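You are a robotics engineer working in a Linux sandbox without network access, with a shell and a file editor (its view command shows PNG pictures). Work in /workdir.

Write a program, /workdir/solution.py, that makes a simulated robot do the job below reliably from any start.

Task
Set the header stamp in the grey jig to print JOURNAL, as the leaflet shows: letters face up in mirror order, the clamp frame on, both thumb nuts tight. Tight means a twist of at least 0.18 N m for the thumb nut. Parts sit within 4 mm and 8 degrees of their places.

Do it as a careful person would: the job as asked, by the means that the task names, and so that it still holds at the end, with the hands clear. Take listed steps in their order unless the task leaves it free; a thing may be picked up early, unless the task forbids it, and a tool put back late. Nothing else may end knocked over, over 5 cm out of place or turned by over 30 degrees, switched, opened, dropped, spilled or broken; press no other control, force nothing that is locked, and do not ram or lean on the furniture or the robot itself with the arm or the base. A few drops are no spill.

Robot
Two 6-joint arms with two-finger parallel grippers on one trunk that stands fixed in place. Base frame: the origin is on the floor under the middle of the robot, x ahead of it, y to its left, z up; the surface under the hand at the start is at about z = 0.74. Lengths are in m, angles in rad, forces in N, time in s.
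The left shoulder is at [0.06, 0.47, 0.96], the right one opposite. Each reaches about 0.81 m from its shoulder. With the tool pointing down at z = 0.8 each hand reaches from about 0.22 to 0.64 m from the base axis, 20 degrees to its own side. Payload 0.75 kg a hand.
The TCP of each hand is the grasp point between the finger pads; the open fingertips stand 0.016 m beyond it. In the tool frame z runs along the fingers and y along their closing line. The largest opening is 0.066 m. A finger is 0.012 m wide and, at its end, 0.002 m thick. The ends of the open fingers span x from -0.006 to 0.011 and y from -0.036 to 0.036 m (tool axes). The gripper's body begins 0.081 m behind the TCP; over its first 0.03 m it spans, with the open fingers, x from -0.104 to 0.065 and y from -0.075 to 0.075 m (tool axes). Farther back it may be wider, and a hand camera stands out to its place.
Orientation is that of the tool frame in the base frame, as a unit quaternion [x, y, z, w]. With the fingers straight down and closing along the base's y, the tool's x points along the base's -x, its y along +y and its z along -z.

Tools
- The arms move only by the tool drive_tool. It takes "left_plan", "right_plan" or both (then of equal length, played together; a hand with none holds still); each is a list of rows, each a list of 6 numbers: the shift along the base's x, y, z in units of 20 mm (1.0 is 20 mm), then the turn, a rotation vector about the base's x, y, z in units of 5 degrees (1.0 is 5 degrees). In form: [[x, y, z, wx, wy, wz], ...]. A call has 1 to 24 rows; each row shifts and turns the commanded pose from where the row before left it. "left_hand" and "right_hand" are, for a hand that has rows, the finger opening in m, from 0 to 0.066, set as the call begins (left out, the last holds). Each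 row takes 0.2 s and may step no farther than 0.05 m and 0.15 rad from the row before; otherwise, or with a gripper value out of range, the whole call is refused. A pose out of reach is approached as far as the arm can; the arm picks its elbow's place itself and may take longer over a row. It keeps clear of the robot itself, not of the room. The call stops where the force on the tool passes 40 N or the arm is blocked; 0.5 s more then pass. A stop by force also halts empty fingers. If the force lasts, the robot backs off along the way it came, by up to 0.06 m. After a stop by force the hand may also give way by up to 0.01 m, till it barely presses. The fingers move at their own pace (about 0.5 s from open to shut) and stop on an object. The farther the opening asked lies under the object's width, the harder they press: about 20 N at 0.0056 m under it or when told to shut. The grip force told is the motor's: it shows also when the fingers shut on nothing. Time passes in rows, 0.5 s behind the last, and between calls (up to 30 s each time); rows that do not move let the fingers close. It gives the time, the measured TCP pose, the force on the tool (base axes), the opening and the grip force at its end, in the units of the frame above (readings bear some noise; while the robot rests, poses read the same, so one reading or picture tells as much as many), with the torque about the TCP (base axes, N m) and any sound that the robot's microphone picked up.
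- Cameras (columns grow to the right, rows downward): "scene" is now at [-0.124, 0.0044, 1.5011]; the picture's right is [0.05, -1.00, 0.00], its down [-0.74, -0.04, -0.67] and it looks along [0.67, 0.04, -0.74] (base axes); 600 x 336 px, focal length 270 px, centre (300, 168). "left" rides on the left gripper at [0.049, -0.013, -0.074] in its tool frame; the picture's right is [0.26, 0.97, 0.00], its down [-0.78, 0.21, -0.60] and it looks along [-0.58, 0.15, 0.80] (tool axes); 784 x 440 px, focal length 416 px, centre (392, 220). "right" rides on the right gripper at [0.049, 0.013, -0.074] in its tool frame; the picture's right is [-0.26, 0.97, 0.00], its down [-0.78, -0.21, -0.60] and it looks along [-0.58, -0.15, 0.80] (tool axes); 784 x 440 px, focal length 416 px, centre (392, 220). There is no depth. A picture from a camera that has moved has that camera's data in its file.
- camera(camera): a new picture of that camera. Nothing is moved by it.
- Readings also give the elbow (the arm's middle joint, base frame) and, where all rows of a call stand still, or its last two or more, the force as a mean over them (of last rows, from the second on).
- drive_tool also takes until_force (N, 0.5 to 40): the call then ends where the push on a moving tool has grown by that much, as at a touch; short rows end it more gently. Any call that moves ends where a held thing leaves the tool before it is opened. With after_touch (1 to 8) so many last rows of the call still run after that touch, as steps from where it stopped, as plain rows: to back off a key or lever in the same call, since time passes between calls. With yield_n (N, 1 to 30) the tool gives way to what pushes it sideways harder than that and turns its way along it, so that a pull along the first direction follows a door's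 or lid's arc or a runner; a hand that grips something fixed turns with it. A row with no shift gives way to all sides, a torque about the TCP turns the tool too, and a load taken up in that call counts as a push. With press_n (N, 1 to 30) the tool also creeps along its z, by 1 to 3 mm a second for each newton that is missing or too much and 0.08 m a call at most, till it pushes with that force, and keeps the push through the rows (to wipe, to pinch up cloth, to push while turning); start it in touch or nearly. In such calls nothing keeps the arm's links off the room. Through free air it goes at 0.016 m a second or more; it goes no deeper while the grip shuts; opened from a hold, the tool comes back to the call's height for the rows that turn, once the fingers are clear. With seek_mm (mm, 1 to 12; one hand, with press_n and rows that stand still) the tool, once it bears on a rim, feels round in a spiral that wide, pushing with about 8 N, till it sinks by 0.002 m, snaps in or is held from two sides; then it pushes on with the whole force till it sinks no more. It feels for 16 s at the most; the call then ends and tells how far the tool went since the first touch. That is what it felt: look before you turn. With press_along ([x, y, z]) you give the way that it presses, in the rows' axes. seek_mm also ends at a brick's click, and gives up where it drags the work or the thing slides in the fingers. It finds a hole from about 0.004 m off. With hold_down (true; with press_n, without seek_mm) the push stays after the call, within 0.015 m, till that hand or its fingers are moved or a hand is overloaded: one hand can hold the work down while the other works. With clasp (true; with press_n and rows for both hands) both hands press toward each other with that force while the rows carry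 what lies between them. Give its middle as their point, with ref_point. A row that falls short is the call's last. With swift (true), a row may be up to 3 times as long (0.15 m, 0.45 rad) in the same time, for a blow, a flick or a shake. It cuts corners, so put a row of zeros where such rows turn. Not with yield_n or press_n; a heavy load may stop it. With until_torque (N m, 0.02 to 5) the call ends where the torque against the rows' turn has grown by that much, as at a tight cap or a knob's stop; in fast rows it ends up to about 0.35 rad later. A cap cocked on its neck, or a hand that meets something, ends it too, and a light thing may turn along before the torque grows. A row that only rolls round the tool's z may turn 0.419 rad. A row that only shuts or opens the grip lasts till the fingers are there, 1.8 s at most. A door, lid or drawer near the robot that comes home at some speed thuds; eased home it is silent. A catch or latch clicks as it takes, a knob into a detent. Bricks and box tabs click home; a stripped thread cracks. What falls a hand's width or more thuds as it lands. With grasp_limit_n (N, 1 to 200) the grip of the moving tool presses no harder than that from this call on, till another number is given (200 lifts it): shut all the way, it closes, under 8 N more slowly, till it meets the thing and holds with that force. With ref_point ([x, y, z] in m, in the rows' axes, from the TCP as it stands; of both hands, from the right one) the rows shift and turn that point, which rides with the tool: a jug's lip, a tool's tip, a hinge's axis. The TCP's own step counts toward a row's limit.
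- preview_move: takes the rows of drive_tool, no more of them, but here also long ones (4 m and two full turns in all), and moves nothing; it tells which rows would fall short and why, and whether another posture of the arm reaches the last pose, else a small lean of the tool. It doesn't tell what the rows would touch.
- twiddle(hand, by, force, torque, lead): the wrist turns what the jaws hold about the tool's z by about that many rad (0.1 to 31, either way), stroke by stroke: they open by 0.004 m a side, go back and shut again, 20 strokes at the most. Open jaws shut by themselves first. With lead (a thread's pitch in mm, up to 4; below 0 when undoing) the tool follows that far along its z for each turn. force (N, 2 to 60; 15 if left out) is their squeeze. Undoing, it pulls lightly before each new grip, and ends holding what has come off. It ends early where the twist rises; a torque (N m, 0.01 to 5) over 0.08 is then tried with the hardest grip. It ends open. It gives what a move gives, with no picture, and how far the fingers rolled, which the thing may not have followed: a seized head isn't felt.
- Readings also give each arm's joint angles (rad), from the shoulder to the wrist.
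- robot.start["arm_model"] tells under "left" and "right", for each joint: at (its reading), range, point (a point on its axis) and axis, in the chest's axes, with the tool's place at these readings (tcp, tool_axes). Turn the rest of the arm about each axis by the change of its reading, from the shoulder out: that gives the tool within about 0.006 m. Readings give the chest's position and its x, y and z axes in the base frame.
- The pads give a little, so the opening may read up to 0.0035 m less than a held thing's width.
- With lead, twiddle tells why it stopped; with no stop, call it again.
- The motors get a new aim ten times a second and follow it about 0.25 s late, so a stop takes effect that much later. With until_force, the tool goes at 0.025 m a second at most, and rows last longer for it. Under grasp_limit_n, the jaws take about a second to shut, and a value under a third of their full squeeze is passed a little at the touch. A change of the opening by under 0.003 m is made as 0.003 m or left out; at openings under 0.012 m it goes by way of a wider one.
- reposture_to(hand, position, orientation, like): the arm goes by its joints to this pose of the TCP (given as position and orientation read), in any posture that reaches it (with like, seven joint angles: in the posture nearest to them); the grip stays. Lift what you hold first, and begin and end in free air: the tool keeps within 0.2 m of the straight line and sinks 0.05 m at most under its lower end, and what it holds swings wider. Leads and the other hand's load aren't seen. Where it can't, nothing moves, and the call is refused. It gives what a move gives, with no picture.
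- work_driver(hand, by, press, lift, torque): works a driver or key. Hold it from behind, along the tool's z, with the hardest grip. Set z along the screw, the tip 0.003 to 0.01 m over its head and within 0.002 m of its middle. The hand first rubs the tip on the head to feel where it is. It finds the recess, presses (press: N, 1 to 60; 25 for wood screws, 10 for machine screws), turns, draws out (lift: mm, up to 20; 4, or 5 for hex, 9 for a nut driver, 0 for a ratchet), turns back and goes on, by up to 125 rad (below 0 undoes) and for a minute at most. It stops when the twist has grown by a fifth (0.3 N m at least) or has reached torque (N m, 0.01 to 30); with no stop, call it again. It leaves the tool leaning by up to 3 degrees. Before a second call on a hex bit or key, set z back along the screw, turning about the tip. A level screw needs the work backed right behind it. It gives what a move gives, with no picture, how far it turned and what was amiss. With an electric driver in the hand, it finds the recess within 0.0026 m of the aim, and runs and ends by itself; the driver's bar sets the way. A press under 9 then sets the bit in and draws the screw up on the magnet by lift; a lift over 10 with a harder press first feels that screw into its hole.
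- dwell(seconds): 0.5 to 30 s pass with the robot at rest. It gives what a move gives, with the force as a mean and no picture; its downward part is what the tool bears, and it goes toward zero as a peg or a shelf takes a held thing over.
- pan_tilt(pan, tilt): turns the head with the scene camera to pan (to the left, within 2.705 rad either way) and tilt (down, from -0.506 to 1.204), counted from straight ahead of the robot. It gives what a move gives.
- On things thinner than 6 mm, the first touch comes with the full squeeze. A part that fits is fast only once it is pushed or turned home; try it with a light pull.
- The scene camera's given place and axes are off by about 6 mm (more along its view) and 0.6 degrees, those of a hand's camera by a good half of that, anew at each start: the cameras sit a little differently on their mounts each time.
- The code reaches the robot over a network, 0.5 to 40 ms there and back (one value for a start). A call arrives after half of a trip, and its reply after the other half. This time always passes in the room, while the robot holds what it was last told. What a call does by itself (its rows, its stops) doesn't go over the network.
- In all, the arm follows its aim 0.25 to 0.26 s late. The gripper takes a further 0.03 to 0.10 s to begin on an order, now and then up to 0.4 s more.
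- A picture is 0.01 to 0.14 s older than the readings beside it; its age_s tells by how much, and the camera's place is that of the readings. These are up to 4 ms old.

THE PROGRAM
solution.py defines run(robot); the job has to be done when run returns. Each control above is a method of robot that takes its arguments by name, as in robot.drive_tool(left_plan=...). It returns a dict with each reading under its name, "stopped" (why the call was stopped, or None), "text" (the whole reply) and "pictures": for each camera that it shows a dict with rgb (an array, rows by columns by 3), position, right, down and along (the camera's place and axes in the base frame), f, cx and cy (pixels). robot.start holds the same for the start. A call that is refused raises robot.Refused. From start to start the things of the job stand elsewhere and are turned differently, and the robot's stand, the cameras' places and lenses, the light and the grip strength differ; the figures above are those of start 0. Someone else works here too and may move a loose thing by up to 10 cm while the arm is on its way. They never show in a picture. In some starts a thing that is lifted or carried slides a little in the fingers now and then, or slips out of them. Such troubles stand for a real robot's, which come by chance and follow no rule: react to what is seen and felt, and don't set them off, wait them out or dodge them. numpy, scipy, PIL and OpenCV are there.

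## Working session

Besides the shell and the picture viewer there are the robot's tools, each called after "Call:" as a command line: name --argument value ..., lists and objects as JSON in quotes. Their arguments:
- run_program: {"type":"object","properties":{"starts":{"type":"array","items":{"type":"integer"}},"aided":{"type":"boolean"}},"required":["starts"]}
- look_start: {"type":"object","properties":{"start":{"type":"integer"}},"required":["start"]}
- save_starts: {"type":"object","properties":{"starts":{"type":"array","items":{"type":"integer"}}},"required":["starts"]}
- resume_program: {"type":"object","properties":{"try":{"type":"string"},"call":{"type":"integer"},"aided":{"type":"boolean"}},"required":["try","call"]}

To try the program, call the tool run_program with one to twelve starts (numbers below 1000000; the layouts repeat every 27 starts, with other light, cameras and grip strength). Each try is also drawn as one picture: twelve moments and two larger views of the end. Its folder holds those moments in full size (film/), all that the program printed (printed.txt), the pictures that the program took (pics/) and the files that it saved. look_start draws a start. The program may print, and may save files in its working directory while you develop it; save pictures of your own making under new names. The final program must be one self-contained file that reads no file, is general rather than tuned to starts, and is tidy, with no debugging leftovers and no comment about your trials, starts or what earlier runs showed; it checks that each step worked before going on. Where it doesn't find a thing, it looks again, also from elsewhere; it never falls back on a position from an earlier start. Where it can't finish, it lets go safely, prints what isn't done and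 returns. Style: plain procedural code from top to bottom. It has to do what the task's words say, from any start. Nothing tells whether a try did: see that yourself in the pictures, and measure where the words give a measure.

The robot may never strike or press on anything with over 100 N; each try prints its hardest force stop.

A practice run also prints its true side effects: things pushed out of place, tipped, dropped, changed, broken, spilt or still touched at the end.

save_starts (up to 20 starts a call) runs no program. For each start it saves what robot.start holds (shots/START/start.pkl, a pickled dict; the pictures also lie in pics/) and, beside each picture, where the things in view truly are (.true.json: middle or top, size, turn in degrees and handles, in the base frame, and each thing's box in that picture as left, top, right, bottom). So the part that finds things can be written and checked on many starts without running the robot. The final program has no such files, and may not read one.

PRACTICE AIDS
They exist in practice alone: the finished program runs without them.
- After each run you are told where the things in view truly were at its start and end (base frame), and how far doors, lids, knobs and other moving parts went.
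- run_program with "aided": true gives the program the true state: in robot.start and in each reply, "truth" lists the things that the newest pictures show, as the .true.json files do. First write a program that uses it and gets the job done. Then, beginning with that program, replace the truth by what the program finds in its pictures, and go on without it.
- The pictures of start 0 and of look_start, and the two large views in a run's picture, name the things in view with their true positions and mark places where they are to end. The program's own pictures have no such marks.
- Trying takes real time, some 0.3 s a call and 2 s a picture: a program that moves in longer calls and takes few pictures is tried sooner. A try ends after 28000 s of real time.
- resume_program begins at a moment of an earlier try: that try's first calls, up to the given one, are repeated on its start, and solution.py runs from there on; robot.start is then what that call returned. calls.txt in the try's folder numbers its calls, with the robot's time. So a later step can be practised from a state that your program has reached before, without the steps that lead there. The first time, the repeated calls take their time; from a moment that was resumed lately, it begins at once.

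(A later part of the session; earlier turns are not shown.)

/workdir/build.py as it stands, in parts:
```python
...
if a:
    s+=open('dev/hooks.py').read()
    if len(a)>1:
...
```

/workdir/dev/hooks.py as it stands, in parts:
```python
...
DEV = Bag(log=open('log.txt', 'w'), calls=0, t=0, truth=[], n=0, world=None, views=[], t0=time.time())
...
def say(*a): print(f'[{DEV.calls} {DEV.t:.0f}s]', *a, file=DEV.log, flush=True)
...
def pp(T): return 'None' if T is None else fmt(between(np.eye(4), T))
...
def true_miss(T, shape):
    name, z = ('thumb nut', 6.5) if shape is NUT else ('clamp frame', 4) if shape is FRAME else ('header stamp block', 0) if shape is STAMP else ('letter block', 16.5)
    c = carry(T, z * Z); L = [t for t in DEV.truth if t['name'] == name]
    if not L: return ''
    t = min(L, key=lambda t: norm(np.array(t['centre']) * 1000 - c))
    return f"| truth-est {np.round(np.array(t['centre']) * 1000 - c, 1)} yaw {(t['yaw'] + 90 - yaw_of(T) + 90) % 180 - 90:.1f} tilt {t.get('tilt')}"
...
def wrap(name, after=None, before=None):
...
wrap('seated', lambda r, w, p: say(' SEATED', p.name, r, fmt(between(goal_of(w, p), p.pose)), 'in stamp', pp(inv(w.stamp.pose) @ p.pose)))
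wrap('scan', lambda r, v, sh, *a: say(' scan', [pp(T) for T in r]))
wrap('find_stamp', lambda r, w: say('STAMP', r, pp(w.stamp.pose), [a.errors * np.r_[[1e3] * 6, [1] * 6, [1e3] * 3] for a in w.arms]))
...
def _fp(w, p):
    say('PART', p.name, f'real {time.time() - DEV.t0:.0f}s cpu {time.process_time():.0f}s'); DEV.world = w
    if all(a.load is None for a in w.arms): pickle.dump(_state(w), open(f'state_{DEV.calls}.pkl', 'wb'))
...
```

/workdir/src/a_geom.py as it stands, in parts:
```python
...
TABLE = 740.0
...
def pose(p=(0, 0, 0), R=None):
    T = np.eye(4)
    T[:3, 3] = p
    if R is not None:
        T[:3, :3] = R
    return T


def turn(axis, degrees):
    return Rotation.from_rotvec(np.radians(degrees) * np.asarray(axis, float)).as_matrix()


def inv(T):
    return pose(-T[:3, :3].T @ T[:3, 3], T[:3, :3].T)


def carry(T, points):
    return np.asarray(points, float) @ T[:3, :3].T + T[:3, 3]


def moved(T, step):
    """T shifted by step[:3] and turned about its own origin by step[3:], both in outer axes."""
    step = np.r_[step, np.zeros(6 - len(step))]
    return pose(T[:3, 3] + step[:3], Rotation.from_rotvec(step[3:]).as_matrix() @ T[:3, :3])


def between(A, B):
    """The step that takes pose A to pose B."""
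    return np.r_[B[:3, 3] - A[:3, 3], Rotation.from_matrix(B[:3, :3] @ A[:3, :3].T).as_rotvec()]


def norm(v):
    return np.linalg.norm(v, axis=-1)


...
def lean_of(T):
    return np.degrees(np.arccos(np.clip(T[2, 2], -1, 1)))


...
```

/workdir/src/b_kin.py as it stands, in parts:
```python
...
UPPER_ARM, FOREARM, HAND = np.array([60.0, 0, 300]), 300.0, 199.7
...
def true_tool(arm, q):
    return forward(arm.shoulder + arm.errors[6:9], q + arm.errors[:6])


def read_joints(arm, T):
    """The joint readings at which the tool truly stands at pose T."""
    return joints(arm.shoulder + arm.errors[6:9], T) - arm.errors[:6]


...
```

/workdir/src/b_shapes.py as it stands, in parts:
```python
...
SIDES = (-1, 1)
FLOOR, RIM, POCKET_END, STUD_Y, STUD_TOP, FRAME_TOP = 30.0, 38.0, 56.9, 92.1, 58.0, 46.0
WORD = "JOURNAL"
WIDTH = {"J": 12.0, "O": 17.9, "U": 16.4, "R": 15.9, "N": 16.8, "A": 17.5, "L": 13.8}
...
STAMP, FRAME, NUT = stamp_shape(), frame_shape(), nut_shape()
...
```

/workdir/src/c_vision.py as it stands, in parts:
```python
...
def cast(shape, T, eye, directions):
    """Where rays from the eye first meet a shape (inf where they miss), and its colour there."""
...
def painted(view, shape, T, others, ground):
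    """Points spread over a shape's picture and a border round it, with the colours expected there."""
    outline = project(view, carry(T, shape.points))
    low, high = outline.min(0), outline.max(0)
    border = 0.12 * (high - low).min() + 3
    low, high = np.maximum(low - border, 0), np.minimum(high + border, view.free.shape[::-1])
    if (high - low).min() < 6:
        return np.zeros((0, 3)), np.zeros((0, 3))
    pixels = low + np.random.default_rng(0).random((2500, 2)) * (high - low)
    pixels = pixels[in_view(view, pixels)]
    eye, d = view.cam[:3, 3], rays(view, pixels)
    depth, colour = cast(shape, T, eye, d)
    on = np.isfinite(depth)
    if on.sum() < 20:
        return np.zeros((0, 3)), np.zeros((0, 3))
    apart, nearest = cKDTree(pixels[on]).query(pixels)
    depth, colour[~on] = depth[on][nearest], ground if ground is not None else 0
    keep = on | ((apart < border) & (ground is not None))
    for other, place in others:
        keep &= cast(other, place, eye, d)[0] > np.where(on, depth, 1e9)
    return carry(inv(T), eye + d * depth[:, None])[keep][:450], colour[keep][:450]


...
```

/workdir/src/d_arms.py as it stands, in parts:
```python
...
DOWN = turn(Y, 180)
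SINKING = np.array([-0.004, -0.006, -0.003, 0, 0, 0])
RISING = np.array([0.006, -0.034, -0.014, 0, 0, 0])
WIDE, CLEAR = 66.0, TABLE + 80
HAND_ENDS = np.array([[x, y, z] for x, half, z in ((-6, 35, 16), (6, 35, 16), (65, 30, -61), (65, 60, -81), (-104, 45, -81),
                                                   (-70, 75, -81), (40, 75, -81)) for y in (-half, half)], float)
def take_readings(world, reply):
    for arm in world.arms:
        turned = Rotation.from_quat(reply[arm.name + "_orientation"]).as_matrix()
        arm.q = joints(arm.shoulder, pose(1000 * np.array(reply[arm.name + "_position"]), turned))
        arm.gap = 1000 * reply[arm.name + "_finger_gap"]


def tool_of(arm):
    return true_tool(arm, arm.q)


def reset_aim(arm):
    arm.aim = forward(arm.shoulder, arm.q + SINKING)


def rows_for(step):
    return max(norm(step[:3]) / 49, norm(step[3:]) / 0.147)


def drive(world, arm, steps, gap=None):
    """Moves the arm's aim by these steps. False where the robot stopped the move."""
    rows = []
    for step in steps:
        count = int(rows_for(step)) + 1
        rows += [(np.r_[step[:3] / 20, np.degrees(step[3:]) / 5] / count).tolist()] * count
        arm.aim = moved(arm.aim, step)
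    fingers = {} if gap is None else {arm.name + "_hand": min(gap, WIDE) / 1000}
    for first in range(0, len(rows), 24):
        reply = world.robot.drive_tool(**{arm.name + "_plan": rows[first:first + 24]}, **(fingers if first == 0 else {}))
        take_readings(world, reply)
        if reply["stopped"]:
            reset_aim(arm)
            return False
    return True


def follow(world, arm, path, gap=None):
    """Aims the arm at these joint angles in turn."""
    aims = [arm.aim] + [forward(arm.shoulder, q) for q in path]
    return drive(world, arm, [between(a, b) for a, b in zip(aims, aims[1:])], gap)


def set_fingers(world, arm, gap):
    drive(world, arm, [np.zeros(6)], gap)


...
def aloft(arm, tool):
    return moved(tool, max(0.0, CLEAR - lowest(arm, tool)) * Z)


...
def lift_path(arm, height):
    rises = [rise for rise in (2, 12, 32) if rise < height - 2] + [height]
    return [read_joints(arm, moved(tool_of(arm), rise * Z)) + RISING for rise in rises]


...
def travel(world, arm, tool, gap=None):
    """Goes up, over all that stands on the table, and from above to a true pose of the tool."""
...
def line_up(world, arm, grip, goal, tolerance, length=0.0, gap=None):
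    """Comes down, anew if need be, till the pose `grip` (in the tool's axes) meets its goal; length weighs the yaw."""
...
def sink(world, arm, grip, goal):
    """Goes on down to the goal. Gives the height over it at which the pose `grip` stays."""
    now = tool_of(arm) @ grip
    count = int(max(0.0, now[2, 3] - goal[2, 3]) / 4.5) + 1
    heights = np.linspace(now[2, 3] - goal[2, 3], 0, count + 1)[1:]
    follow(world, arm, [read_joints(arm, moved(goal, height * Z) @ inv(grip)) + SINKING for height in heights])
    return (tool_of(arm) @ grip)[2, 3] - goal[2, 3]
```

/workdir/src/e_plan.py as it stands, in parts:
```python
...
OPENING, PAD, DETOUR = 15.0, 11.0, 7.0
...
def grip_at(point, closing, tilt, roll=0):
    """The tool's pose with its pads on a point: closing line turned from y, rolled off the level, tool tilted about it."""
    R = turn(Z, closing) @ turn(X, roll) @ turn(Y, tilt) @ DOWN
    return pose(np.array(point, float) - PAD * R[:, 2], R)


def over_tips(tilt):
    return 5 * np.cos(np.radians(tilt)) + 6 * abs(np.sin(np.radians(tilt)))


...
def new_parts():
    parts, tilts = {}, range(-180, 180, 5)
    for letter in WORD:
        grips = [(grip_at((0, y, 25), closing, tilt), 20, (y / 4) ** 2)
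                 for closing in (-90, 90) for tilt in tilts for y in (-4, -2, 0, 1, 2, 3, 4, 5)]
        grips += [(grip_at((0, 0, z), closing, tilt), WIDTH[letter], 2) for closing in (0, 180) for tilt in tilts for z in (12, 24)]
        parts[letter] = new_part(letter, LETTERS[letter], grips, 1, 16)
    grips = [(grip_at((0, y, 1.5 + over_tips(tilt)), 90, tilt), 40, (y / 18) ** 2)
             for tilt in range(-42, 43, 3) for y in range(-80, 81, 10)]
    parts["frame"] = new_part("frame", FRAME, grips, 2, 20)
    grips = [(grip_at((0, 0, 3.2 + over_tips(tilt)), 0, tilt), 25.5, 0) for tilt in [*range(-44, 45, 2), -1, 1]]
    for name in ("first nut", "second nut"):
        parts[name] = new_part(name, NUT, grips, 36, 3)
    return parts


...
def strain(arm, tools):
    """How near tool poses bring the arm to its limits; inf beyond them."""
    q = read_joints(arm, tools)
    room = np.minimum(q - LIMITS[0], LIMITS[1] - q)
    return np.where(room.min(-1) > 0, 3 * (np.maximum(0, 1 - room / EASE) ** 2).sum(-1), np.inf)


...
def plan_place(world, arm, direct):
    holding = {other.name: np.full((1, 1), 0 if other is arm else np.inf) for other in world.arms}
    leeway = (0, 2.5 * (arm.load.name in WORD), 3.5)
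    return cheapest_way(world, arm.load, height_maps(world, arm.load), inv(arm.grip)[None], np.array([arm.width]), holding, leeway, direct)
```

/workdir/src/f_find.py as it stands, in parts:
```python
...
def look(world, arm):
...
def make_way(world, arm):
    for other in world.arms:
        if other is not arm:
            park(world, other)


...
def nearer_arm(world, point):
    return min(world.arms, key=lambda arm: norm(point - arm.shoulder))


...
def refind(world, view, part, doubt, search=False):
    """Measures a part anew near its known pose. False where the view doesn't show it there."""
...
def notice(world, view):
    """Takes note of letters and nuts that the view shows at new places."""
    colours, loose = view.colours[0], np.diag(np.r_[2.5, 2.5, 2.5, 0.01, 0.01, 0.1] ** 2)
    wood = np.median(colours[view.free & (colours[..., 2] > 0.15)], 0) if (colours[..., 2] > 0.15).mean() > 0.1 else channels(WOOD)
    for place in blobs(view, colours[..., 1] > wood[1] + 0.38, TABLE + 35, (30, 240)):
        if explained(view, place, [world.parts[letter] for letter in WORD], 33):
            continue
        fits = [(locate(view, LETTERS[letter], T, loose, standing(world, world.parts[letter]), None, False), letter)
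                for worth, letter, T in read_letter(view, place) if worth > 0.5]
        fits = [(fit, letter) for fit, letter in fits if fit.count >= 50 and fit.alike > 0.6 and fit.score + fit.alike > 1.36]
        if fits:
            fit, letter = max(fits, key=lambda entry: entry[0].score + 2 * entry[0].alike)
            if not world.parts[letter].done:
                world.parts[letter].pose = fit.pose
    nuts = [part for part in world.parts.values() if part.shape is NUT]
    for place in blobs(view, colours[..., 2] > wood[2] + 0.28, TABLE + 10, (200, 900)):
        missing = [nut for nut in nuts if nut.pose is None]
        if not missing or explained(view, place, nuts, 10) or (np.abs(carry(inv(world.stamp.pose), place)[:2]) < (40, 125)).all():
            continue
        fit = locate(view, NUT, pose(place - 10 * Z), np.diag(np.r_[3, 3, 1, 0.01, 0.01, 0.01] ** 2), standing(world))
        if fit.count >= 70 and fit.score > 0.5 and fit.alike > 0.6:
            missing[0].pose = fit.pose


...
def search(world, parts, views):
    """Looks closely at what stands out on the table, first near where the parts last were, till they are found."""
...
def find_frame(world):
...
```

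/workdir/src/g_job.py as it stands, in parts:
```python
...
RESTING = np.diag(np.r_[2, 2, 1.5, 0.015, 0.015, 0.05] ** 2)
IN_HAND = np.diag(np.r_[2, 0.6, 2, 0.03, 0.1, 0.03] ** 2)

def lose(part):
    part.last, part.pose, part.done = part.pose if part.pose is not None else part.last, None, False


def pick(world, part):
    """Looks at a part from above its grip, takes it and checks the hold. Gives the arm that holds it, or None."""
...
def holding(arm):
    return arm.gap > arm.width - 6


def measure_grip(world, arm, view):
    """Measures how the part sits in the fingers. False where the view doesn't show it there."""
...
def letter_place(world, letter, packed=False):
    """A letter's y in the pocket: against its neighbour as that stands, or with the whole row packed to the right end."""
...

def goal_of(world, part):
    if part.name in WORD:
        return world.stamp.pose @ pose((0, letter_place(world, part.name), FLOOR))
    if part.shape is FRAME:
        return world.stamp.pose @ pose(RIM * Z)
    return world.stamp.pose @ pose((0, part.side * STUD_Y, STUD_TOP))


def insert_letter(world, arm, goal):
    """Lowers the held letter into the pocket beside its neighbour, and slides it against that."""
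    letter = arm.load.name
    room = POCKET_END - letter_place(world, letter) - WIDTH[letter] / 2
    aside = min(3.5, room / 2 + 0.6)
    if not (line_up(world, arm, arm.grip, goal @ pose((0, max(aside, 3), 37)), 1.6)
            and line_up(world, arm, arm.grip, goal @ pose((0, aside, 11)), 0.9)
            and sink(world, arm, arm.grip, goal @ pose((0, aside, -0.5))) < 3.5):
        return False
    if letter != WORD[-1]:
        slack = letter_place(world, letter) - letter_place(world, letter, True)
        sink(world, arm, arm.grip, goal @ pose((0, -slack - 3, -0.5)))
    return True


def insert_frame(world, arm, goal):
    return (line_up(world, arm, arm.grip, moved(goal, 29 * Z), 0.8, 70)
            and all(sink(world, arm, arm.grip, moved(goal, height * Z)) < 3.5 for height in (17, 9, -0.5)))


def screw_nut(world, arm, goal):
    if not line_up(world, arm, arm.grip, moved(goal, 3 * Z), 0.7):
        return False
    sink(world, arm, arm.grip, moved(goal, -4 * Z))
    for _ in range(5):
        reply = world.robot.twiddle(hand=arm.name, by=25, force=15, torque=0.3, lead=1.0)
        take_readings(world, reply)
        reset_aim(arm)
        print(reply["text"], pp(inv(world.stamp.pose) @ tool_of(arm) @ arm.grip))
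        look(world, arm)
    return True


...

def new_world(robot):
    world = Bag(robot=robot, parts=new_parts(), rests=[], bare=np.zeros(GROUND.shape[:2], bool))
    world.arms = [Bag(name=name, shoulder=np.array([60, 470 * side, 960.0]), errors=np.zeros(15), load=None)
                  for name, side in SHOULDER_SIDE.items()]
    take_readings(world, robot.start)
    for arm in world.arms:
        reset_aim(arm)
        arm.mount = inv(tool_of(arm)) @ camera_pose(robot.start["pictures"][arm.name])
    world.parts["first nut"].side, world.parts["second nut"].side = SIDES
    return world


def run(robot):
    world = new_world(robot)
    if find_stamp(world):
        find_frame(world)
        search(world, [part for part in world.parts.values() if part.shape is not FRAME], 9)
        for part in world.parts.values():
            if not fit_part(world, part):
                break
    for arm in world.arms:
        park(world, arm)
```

View /workdir/v/a.png

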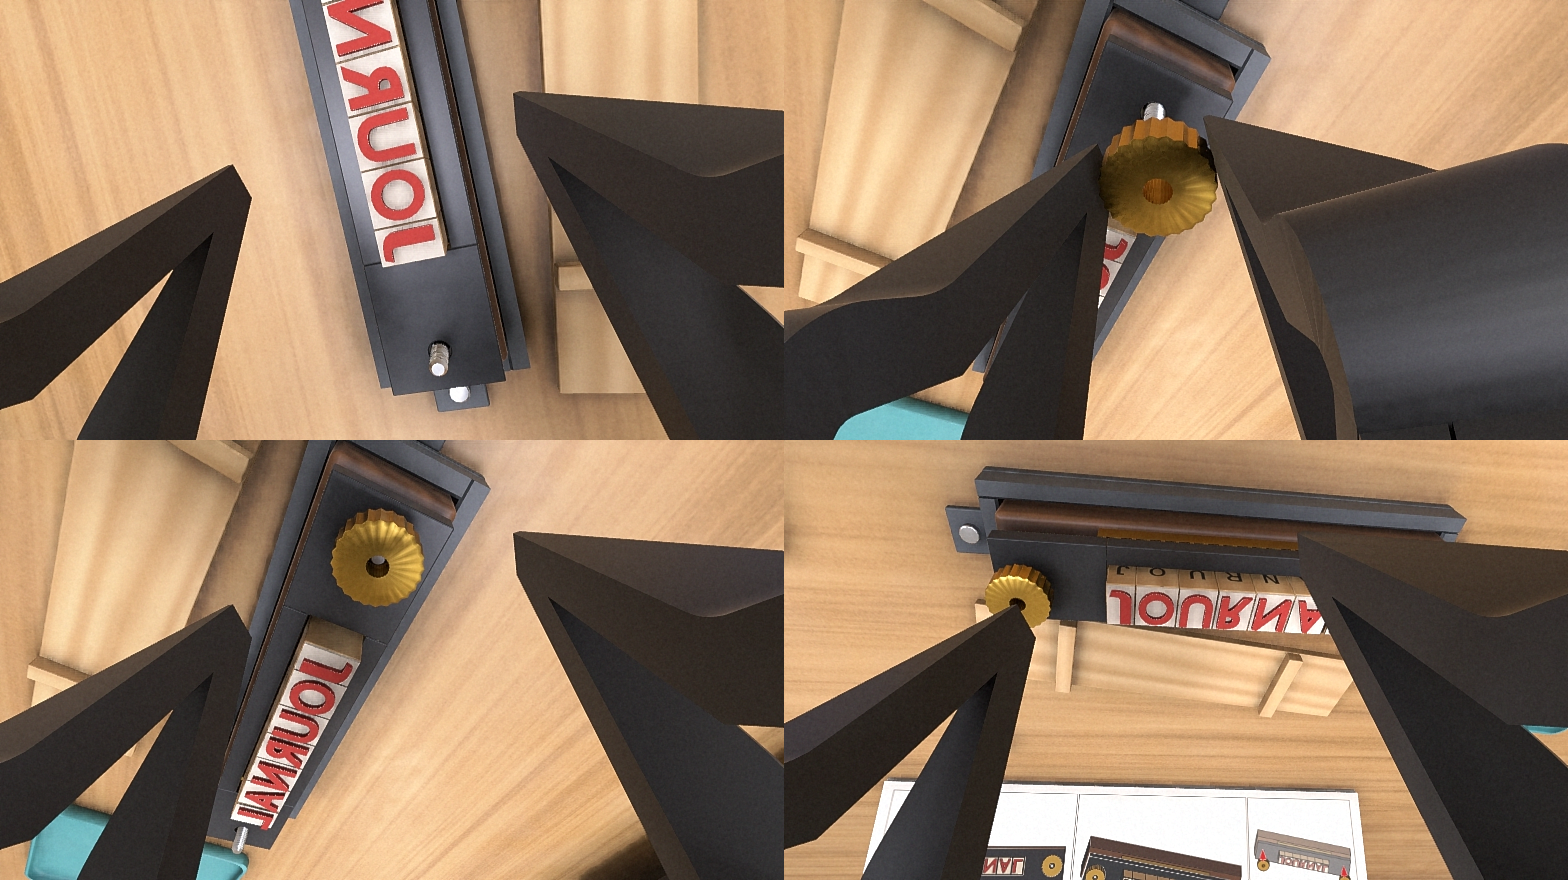

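```bash
cd /workdir; python3 - <<'EOF'
import re
def sub(f,a,b):
    s=open(f).read(); assert s.count(a)==1,(f,a,s.count(a)); open(f,'w').write(s.replace(a,b))
f='src/d_arms.py'
sub(f,'''RISING = np.array([0.006, -0.034, -0.014, 0, 0, 0])
''','''RISING = np.array([0.006, -0.034, -0.014, 0, 0, 0])
HALTED = np.array([0, -0.018, -0.007, 0, 0, 0])
''')
sub(f,"arm.q + SINKING)\n\n\ndef rows_for","arm.q + HALTED)\n\n\ndef rows_for")
sub(f,'''        arm.gap = 1000 * reply[arm.name + "_finger_gap"]
''','''        arm.gap = 1000 * reply[arm.name + "_finger_gap"]
        arm.twist = -turned[:, 2] @ reply[arm.name + "_wrist_torque"]
''')
sub(f,'''def drive(world, arm, steps, gap=None):
    """Moves the arm's aim by these steps. False where the robot stopped the move."""
    rows = []
    for step in steps:
        count = int(rows_for(step)) + 1
        rows += [(np.r_[step[:3] / 20, np.degrees(step[3:]) / 5] / count).tolist()] * count
        arm.aim = moved(arm.aim, step)
    fingers = {} if gap is None else {arm.name + "_hand": min(gap, WIDE) / 1000}
    for first in range(0, len(rows), 24):
        reply = world.robot.drive_tool(**{arm.name + "_plan": rows[first:first + 24]}, **(fingers if first == 0 else {}))
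        take_readings(world, reply)
        if reply["stopped"]:
            reset_aim(arm)
            return False
    return True
''','''def drive(world, arm, steps, gap=None, pace=1.0, **options):
    """Moves the arm's aim by these steps. False where the robot stopped the move."""
    rows, aim = [], arm.aim
    for step in steps:
        count = int(rows_for(step) / pace) + 1
        rows += [(np.r_[step[:3] / 20, np.degrees(step[3:]) / 5] / count).tolist()] * count
        aim = moved(aim, step)
    fingers = {} if gap is None else {arm.name + "_hand": min(gap, WIDE) / 1000}
    for first in range(0, len(rows), 24):
        reply = world.robot.drive_tool(**{arm.name + "_plan": rows[first:first + 24]}, **(fingers if first == 0 else {}), **options)
        take_readings(world, reply)
        if reply["stopped"]:
            reset_aim(arm)
            return False
    arm.aim = aim
    return True


def roll(world, arm, angle, **options):
    """Rolls the hand about the line of its fingers, in long rows where the robot takes them."""
    step = np.r_[0, 0, 0, angle * arm.aim[:3, 2]]
    try:
        return drive(world, arm, [step], pace=2.8, **options)
    except world.robot.Refused:
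        return drive(world, arm, [step], **options)
''')
s=open(f).read()
s+='''

def swing(world, arm, tool, shifts):
    """Swings the fingers round a pose by the wrist alone, which sticks far less than the arm."""
    wrist, aims = carry(tool, -HAND * Z), []
    for x, y, yaw in shifts:
        R = Rotation.from_rotvec(np.cross(tool[:3, 2], (x, y, 0)) / HAND + np.radians(yaw) * tool[:3, 2]).as_matrix() @ tool[:3, :3]
        aims.append(read_joints(arm, pose(wrist + HAND * R[:, 2], R)) + SINKING)
    follow(world, arm, aims)


def work_down(world, arm, goal, enough):
    """Sinks the held part, wiggling it where it is held up, till it is within `enough` of the goal's height."""
    for reach in (0, 2, 3.5):
        if reach:
            turns = np.linspace(0, 4 * np.pi, 15)
            circles = np.c_[reach * np.cos(turns), reach * np.sin(turns), 0.35 * reach * np.sin(1.5 * turns)]
            swing(world, arm, goal @ inv(arm.grip), [*circles, np.zeros(3)])
        else:
            sink(world, arm, arm.grip, goal)
        if (tool_of(arm) @ arm.grip)[2, 3] - goal[2, 3] < enough:
            return True
    return False
'''
open(f,'w').write(s)

f='src/e_plan.py'
sub(f,'''    parts["frame"] = new_part''','''    grips += [(grip_at((np.sign(tilt), side * 81.9, 1.5 + over_tips(tilt)), 0, tilt), 48.2, 4) for tilt in range(-36, 37, 3) for side in SIDES]
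    parts["frame"] = new_part''')

f='src/c_vision.py'
sub(f,'''    for other, place in others:
        keep &= cast(other, place, eye, d)[0] > np.where(on, depth, 1e9)
''','''    behind = np.full(len(d), np.inf)
    for other, place in others:
        reach, paint = cast(other, place, eye, d)
        keep &= ~on | (reach > depth)
        colour[~on & (reach < behind)] = paint[~on & (reach < behind)]
        behind = np.minimum(behind, reach)
''')

f='src/f_find.py'
sub(f,'''            if not world.parts[letter].done:
                world.parts[letter].pose = fit.pose
''','''            part = world.parts[letter]
            if not part.done:
                before = part.pose if part.pose is not None else part.last
                backwards = letter in "NO" and before is not None and fit.pose[:2, 0] @ before[:2, 0] < 0
                part.pose = fit.pose @ pose(R=turn(Z, 180 * backwards))
''')

f='src/g_job.py'
s=open(f).read()
s=s[:s.index('def goal_of')]+'''def goal_of(world, part):
    if part.name in WORD:
        return world.stamp.pose @ pose((0, letter_place(world, part.name), FLOOR))
    if part.shape is FRAME:
        return world.stamp.pose @ pose(RIM * Z)
    return world.stamp.pose @ pose((0, part.side * STUD_Y, THREAD_TOP))


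def insert_letter(world, arm, goal):
    """Lowers the held letter into the pocket beside its neighbour, and pushes the row together with it."""
    letter = arm.load.name
    room = POCKET_END - letter_place(world, letter) - WIDTH[letter] / 2
    aside = min(3.5, room / 2 + 0.3)
    if not (line_up(world, arm, arm.grip, goal @ pose((0, max(aside, 3), 37)), 1.6)
            and line_up(world, arm, arm.grip, goal @ pose((0, aside, 11)), 0.9)
            and work_down(world, arm, goal @ pose((0, aside, -0.5)), 3.5)):
        return False
    if letter != WORD[-1]:
        tool, along = goal @ pose((0, aside, -0.5)) @ inv(arm.grip), world.stamp.pose[:2, 1]
        before = (inv(world.stamp.pose) @ tool_of(arm) @ arm.grip)[1, 3]
        push = min(12, before - letter_place(world, letter, True) + 3)
        swing(world, arm, tool, [(*(-share * push * along), 0) for share in (0.35, 0.7, 1)])
        after = (inv(world.stamp.pose) @ tool_of(arm) @ arm.grip)[1, 3]
        swing(world, arm, tool, [(*((after - before) * along), 0)])
    return True


def insert_frame(world, arm, goal):
    return (line_up(world, arm, arm.grip, moved(goal, 29 * Z), 0.8, 70)
            and all(work_down(world, arm, moved(goal, height * Z), enough) for height, enough in ((16, 4), (9, 4), (-2, 7))))


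def start_nut(world, arm, goal):
    return line_up(world, arm, arm.grip, moved(goal, 9 * Z), 0.7) and work_down(world, arm, moved(goal, -Z), 3.5)


def put_down(world, arm, spot):
    line_up(world, arm, arm.grip, moved(spot, 5 * Z), 3)
    return sink(world, arm, arm.grip, moved(spot, -Z)) < 5


def way_in(part, final):
    """The height from which a part is looked at before it is lowered, and what lowers it."""
    if not final:
        return 25, put_down
    return (55, insert_letter) if part.name in WORD else (45, insert_frame) if part.shape is FRAME else (26, start_nut)


def place(world, arm):
    """Takes the held part to its goal, or else to a free spot or back where it was, and lets go there."""
    part = arm.load
    for attempt in range(7):
        part.goal = goal_of(world, part)
        plan = plan_place(world, arm, attempt < 5)
        if not np.isfinite(plan.cost):
            plan = Bag(final=False, place=part.last)
        height, put = way_in(part, plan.final)
        hover = moved(plan.place, height * Z) @ inv(arm.grip)
        travel(world, arm, hover)
        if not holding(arm):
            break
        before, stamp = arm.grip, world.stamp.pose
        seen = measure_grip(world, arm, look(world, arm))
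        change = between(before, arm.grip)
        if attempt < 6 and (norm(change[:3]) + 40 * norm(change[3:]) > 6 or not seen and attempt < 1):
            continue
        if put(world, arm, world.stamp.pose @ inv(stamp) @ plan.place) or attempt == 6:
            part.pose, arm.load = tool_of(arm) @ arm.grip, None
            set_fingers(world, arm, arm.width + OPENING)
            travel(world, arm, hover)
            set_fingers(world, arm, WIDE)
            view = look(world, arm)
            if not refind(world, view, part, RESTING):
                lose(part)
            elif plan.final and part.name in WORD[1:]:
                refind(world, view, world.parts[WORD[WORD.index(part.name) - 1]], RESTING)
            return
        if not holding(arm):
            break
    part.last, arm.load = tool_of(arm), None
    travel(world, arm, aloft(arm, tool_of(arm)), WIDE)


def seated(world, part):
    miss = between(goal_of(world, part), part.pose)
    if part.shape is NUT:
        return norm(miss[:2]) < 2.5 and miss[2] < 3 and lean_of(part.pose) < 8
    if part.shape is FRAME:
        return norm(miss[:2]) < 3 and abs(miss[2]) < 2 and lean_of(part.pose) < 2.5
    slack = (inv(world.stamp.pose) @ part.pose)[1, 3] - letter_place(world, part.name, True)
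    return (abs(miss[0]) < 2 and -2.5 < slack < {"A": 2, "L": 5}.get(part.name, 6) and abs(miss[2]) < 2.5
            and lean_of(part.pose) < 4 and abs(miss[5]) < 0.1)


def fit_part(world, part):
    for _ in range(8):
        if part.pose is None and not (find_frame(world) if part.shape is FRAME else search(world, [part], 12)):
            return False
        part.goal = goal_of(world, part)
        arm = pick(world, part)
        if arm is not None:
            place(world, arm)
            if part.pose is not None and seated(world, part):
                return True
    return False


def grip_nut(world, arm, pads, wrist):
    """Lets go of a nut on its stud, rolls the wrist to an angle, and grips the nut anew. pads: where the pads are to be."""
    if holding(arm):
        set_fingers(world, arm, NUT_GAP)
    follow(world, arm, lift_path(arm, max(2, pads[2, 3] + PAD + 14 - tool_of(arm)[2, 3])))
    if abs(wrist - arm.q[5]) > 0.1:
        roll(world, arm, wrist - arm.q[5])
    q = read_joints(arm, pads @ pose(-PAD * Z))
    goal = true_tool(arm, np.r_[q[:5], wrist]) @ pose(PAD * Z)
    line_up(world, arm, pose(PAD * Z), goal, 1.1, gap=NUT_GAP)
    miss = between(goal, tool_of(arm) @ pose(PAD * Z))
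    if norm(miss[:2]) > 3 or abs(miss[2]) > 3.5:
        return False
    set_fingers(world, arm, 0)
    return holding(arm)


def twist_tight(world, arm, pads):
    """Twists a run-down nut on in small steps, from fresh grips, till the fingers only slip. Gives the twists felt."""
    peaks = []
    while len(peaks) < 5 or len(peaks) < 10 and sorted(peaks)[-2] < TIGHT + WRIST_FRICTION < max(peaks) + 0.08:
        twists = [0.0]
        if grip_nut(world, arm, pads, arm.q[5] if arm.q[5] < STROKE - 0.4 else -STROKE):
            while len(twists) < 6 and roll(world, arm, 0.065) and holding(arm):
                twists.append(arm.twist)
        peaks.append(max(twists))
    return sorted(peaks)[-2] - WRIST_FRICTION


def tighten(world, nut):
    """Runs a nut down its stud, stroke by stroke, and twists it tight."""
    middle = carry(world.stamp.pose, (0, nut.side * STUD_Y, FRAME_TOP + 10))
    arm = nearer_arm(world, middle)
    outward = (middle - arm.shoulder) * [1, 1, 0] / norm((middle - arm.shoulder)[:2])
    leans = np.arange(0, 14, 0.5)
    choices = np.array([pose(middle, turn(np.cross(outward, Z), lean) @ DOWN) for lean in leans])
    pads = choices[(strain(arm, choices @ pose(-PAD * Z)) + (leans / 5) ** 2).argmin()]
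    hover = moved(pads @ pose(-PAD * Z), 30 * Z)
    make_way(world, arm)
    travel(world, arm, true_tool(arm, np.r_[read_joints(arm, hover)[:5], np.clip(arm.q[5], -2, 2)]), WIDE)
    for _ in range(4):
        arm.width = NUT_WIDTH
        set_fingers(world, arm, NUT_GAP)
        for _ in range(9):
            if grip_nut(world, arm, pads, -STROKE) and not roll(world, arm, 2 * STROKE, until_torque=0.08):
                break
        twist = twist_tight(world, arm, pads)
        if holding(arm):
            set_fingers(world, arm, NUT_GAP)
        travel(world, arm, moved(tool_of(arm), 30 * Z))
        set_fingers(world, arm, WIDE)
        nut.pose = pose(middle - 10 * Z)
        seen = refind(world, look(world, arm), nut, RESTING)
        if twist >= TIGHT and seen and nut.pose[2, 3] < TABLE + FRAME_TOP + 2:
            return True
    return False


'''+s[s.index('def new_world'):]
s=s.replace('''            if not fit_part(world, part):
                break
''','''            part.done = fit_part(world, part) and (part.shape is not NUT or tighten(world, part))
            if not part.done:
                break
''')
s=s.replace('''IN_HAND =''','''TIGHT, WRIST_FRICTION, STROKE, NUT_GAP = 0.18, 0.04, 2.85, 38.0
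IN_HAND =''')
open(f,'w').write(s)
sub('src/b_shapes.py','''WORD = "JOURNAL"''','''THREAD_TOP, NUT_WIDTH = 52.0, 25.5
WORD = "JOURNAL"''')
sub('src/e_plan.py',"0, tilt), 25.5, 0)","0, tilt), NUT_WIDTH, 0)")
f='dev/hooks.py'
sub(f,"wrap('scan'","""wrap('roll', lambda r, w, arm, a, **k: a > 0 and say(f'   roll {a:.2f}', r, f'q5 {arm.q[5]:.2f} twist {arm.twist:.2f} gap {arm.gap:.1f} pads', np.round(carry(inv(w.stamp.pose) @ tool_of(arm), PAD * Z), 1)))
wrap('swing', lambda r, w, arm, T, sh: say('   swing', len(sh), np.round(sh[-1 if len(sh) < 5 else 0], 1), 'in stamp', pp(inv(w.stamp.pose) @ tool_of(arm) @ arm.grip)))
wrap('twist_tight', lambda r, *a: say(f' TWIST {r:.2f}'))
wrap('tighten', lambda r, w, p: say('TIGHT', p.name, r, pp(inv(w.stamp.pose) @ p.pose), true_miss(p.pose, NUT), [t['yaw'] for t in DEV.truth if t['name'] == 'thumb nut']), lambda w, p: _fp(w, p))
wrap('scan'""")
EOF
grep -n "def holding" -A2 src/g_job.py; python3 build.py dev; python3 dev/p1.py 2 9 14 15 22
```

```text
48:def holding(arm):
49-    return arm.gap > arm.width - 6
50-
1465 lines
2 J:l8/0>r1/10 O:r3/10 U:r4/15 R:r6/15 N:l9/30 A:l6/25 L:l5/20 f:r20/30@-82>r4/15@-10 f:l8/20>r0/nan s:r11/0>l4/4 10s
9 J:l8/0>r1/10 O:r3/10 U:r4/15 R:r6/15 N:l9/30 A:l6/25 L:l5/20 f:r19/27@-82>r4/15@10 f:l8/18>r0/0 s:r16/40>l4/4 8s
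14 J:l10/0>r3/20 O:r8/20 U:r13/0>l6/25 R:r12/0>l5/20 N:l4/15 A:l3/10 L:l2/10 f:r21/33@-82>l4/18@10 f:l10/0>r3/4 s:l11/36>l0/nan 11s
15 J:l3/20 O:r3/10 U:r4/15 R:r5/15 N:l1/5 A:l1/5 L:l1/5 f:l15/30@82>l2/9@0 f:l7/0>r0/0 6s
22 J:l7/0>r0/0 O:r1/nan U:r1/nan R:r1/5 N:l8/0>r1/0 A:l6/25 L:l5/20 f:r3/15@-10 f:l7/6>r0/nan s:r11/0>l4/4 10s/workdir/dev/p1.py:27: RuntimeWarning: invalid value encountered in arccos
  T=p.pose@inv(pl.grip);txt+=f"{pl.arm.name[0]}{pl.cost:.0f}/{np.degrees(np.arccos(-T[2,2])):.0f}"+(f"@{inv(pl.grip)[1,3]+PAD*inv(pl.grip)[1,2]:.0f}" if n=='frame' else '')
```

Call:
run_program --starts '[9,22]' --aided true

```text
start 9: the program ran to its end; ended at 1219 s after 688 calls; force stops 0; side effects: none; picture: runs/015_start9/film.png
truly, at the start (base frame, m): letter block middle [0.493, 0.182, 0.76], turned -80.0 degrees; letter block middle [0.466, -0.248, 0.76], turned -87.0 degrees; letter block middle [0.532, -0.244, 0.76], turned -87.0 degrees; letter block middle [0.469, -0.298, 0.76], turned -87.0 degrees; letter block middle [0.558, 0.194, 0.76], turned -80.0 degrees; letter block middle [0.484, 0.231, 0.76], turned -80.0 degrees; letter block middle [0.549, 0.243, 0.76], turned -80.0 degrees; clamp frame middle [0.61, -0.023, 0.758], turned -83.0 degrees; thumb nut middle [0.647, 0.208, 0.746], turned -46.0 degrees; thumb nut middle [0.697, -0.153, 0.746], turned -58.0 degrees; teal type tray middle [0.521, 0.212, 0.745], turned -80.0 degrees; header stamp block middle [0.515, -0.03, 0.772], turned -90.0 degrees; blue type tray middle [0.501, -0.271, 0.745], turned -87.0 degrees
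truly, at the end (base frame, m): letter block middle [0.515, -0.032, 0.786], turned -91.0 degrees; letter block middle [0.515, -0.015, 0.786], turned -91.0 degrees; letter block middle [0.515, 0.002, 0.786], turned -90.0 degrees; letter block middle [0.515, 0.018, 0.786], turned -90.0 degrees; clamp frame middle [0.516, -0.03, 0.782], turned -90.0 degrees; thumb nut middle [0.515, 0.062, 0.792], turned 148.0 degrees; fountain pen cap middle [0.478, -0.52, 0.777], turned -90.0 degrees; fountain pen cap middle [0.478, -0.565, 0.777], turned -90.0 degrees; nib section middle [0.535, -0.52, 0.784], turned 90.0 degrees; blue type tray middle [0.501, -0.271, 0.745], turned -87.0 degrees; nib section middle [0.535, -0.565, 0.784], turned 90.0 degrees; nib holder middle [0.505, -0.565, 0.767], turned -90.0 degrees; nib section middle [0.535, -0.61, 0.784], turned 90.0 degrees; teal type tray middle [0.521, 0.212, 0.745], turned -80.0 degrees

start 22: the program ran to its end; ended at 1089 s after 671 calls; force stops 0; side effects: none; picture: runs/015_start22/film.png
truly, at the start (base frame, m): letter block middle [0.368, 0.156, 0.76], turned -83.0 degrees; letter block middle [0.498, -0.325, 0.76], turned -74.0 degrees; letter block middle [0.561, -0.308, 0.76], turned -74.0 degrees; letter block middle [0.511, -0.374, 0.76], turned -74.0 degrees; letter block middle [0.433, 0.165, 0.76], turned -83.0 degrees; letter block middle [0.361, 0.206, 0.76], turned -83.0 degrees; letter block middle [0.427, 0.214, 0.76], turned -83.0 degrees; clamp frame middle [0.586, -0.11, 0.758], turned -116.0 degrees; thumb nut middle [0.549, 0.125, 0.746], turned 10.0 degrees; thumb nut middle [0.359, -0.227, 0.746], turned -11.0 degrees; header stamp block middle [0.465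, -0.08, 0.772], turned -90.0 degrees; teal type tray middle [0.397, 0.185, 0.745], turned -83.0 degrees; frame rest middle [0.586, -0.11, 0.747], turned -116.0 degrees; blue type tray middle [0.536, -0.341, 0.745], turned -74.0 degrees
truly, at the end (base frame, m): letter block middle [0.465, -0.131, 0.786], turned -90.0 degrees; letter block middle [0.465, -0.115, 0.786], turned -90.0 degrees; letter block middle [0.465, -0.098, 0.786], turned -90.0 degrees; letter block middle [0.465, -0.082, 0.786], turned -90.0 degrees; letter block middle [0.465, -0.065, 0.786], turned -90.0 degrees; letter block middle [0.465, -0.048, 0.786], turned -90.0 degrees; letter block middle [0.465, -0.031, 0.786], turned -91.0 degrees; clamp frame middle [0.466, -0.08, 0.782], turned -90.0 degrees; thumb nut middle [0.465, -0.172, 0.792], turned 130.0 degrees; thumb nut middle [0.465, 0.012, 0.792], turned 128.0 degrees; fountain pen cap middle [0.428, -0.57, 0.777], turned -90.0 degrees; nib section middle [0.485, -0.57, 0.784], turned 90.0 degrees; fountain pen cap middle [0.428, -0.615, 0.777], turned -90.0 degrees; teal type tray middle [0.397, 0.185, 0.745], turned -83.0 degrees; blue type tray middle [0.536, -0.341, 0.745], turned -74.0 degrees; nib holder middle [0.455, -0.615, 0.767], turned -90.0 degrees
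```

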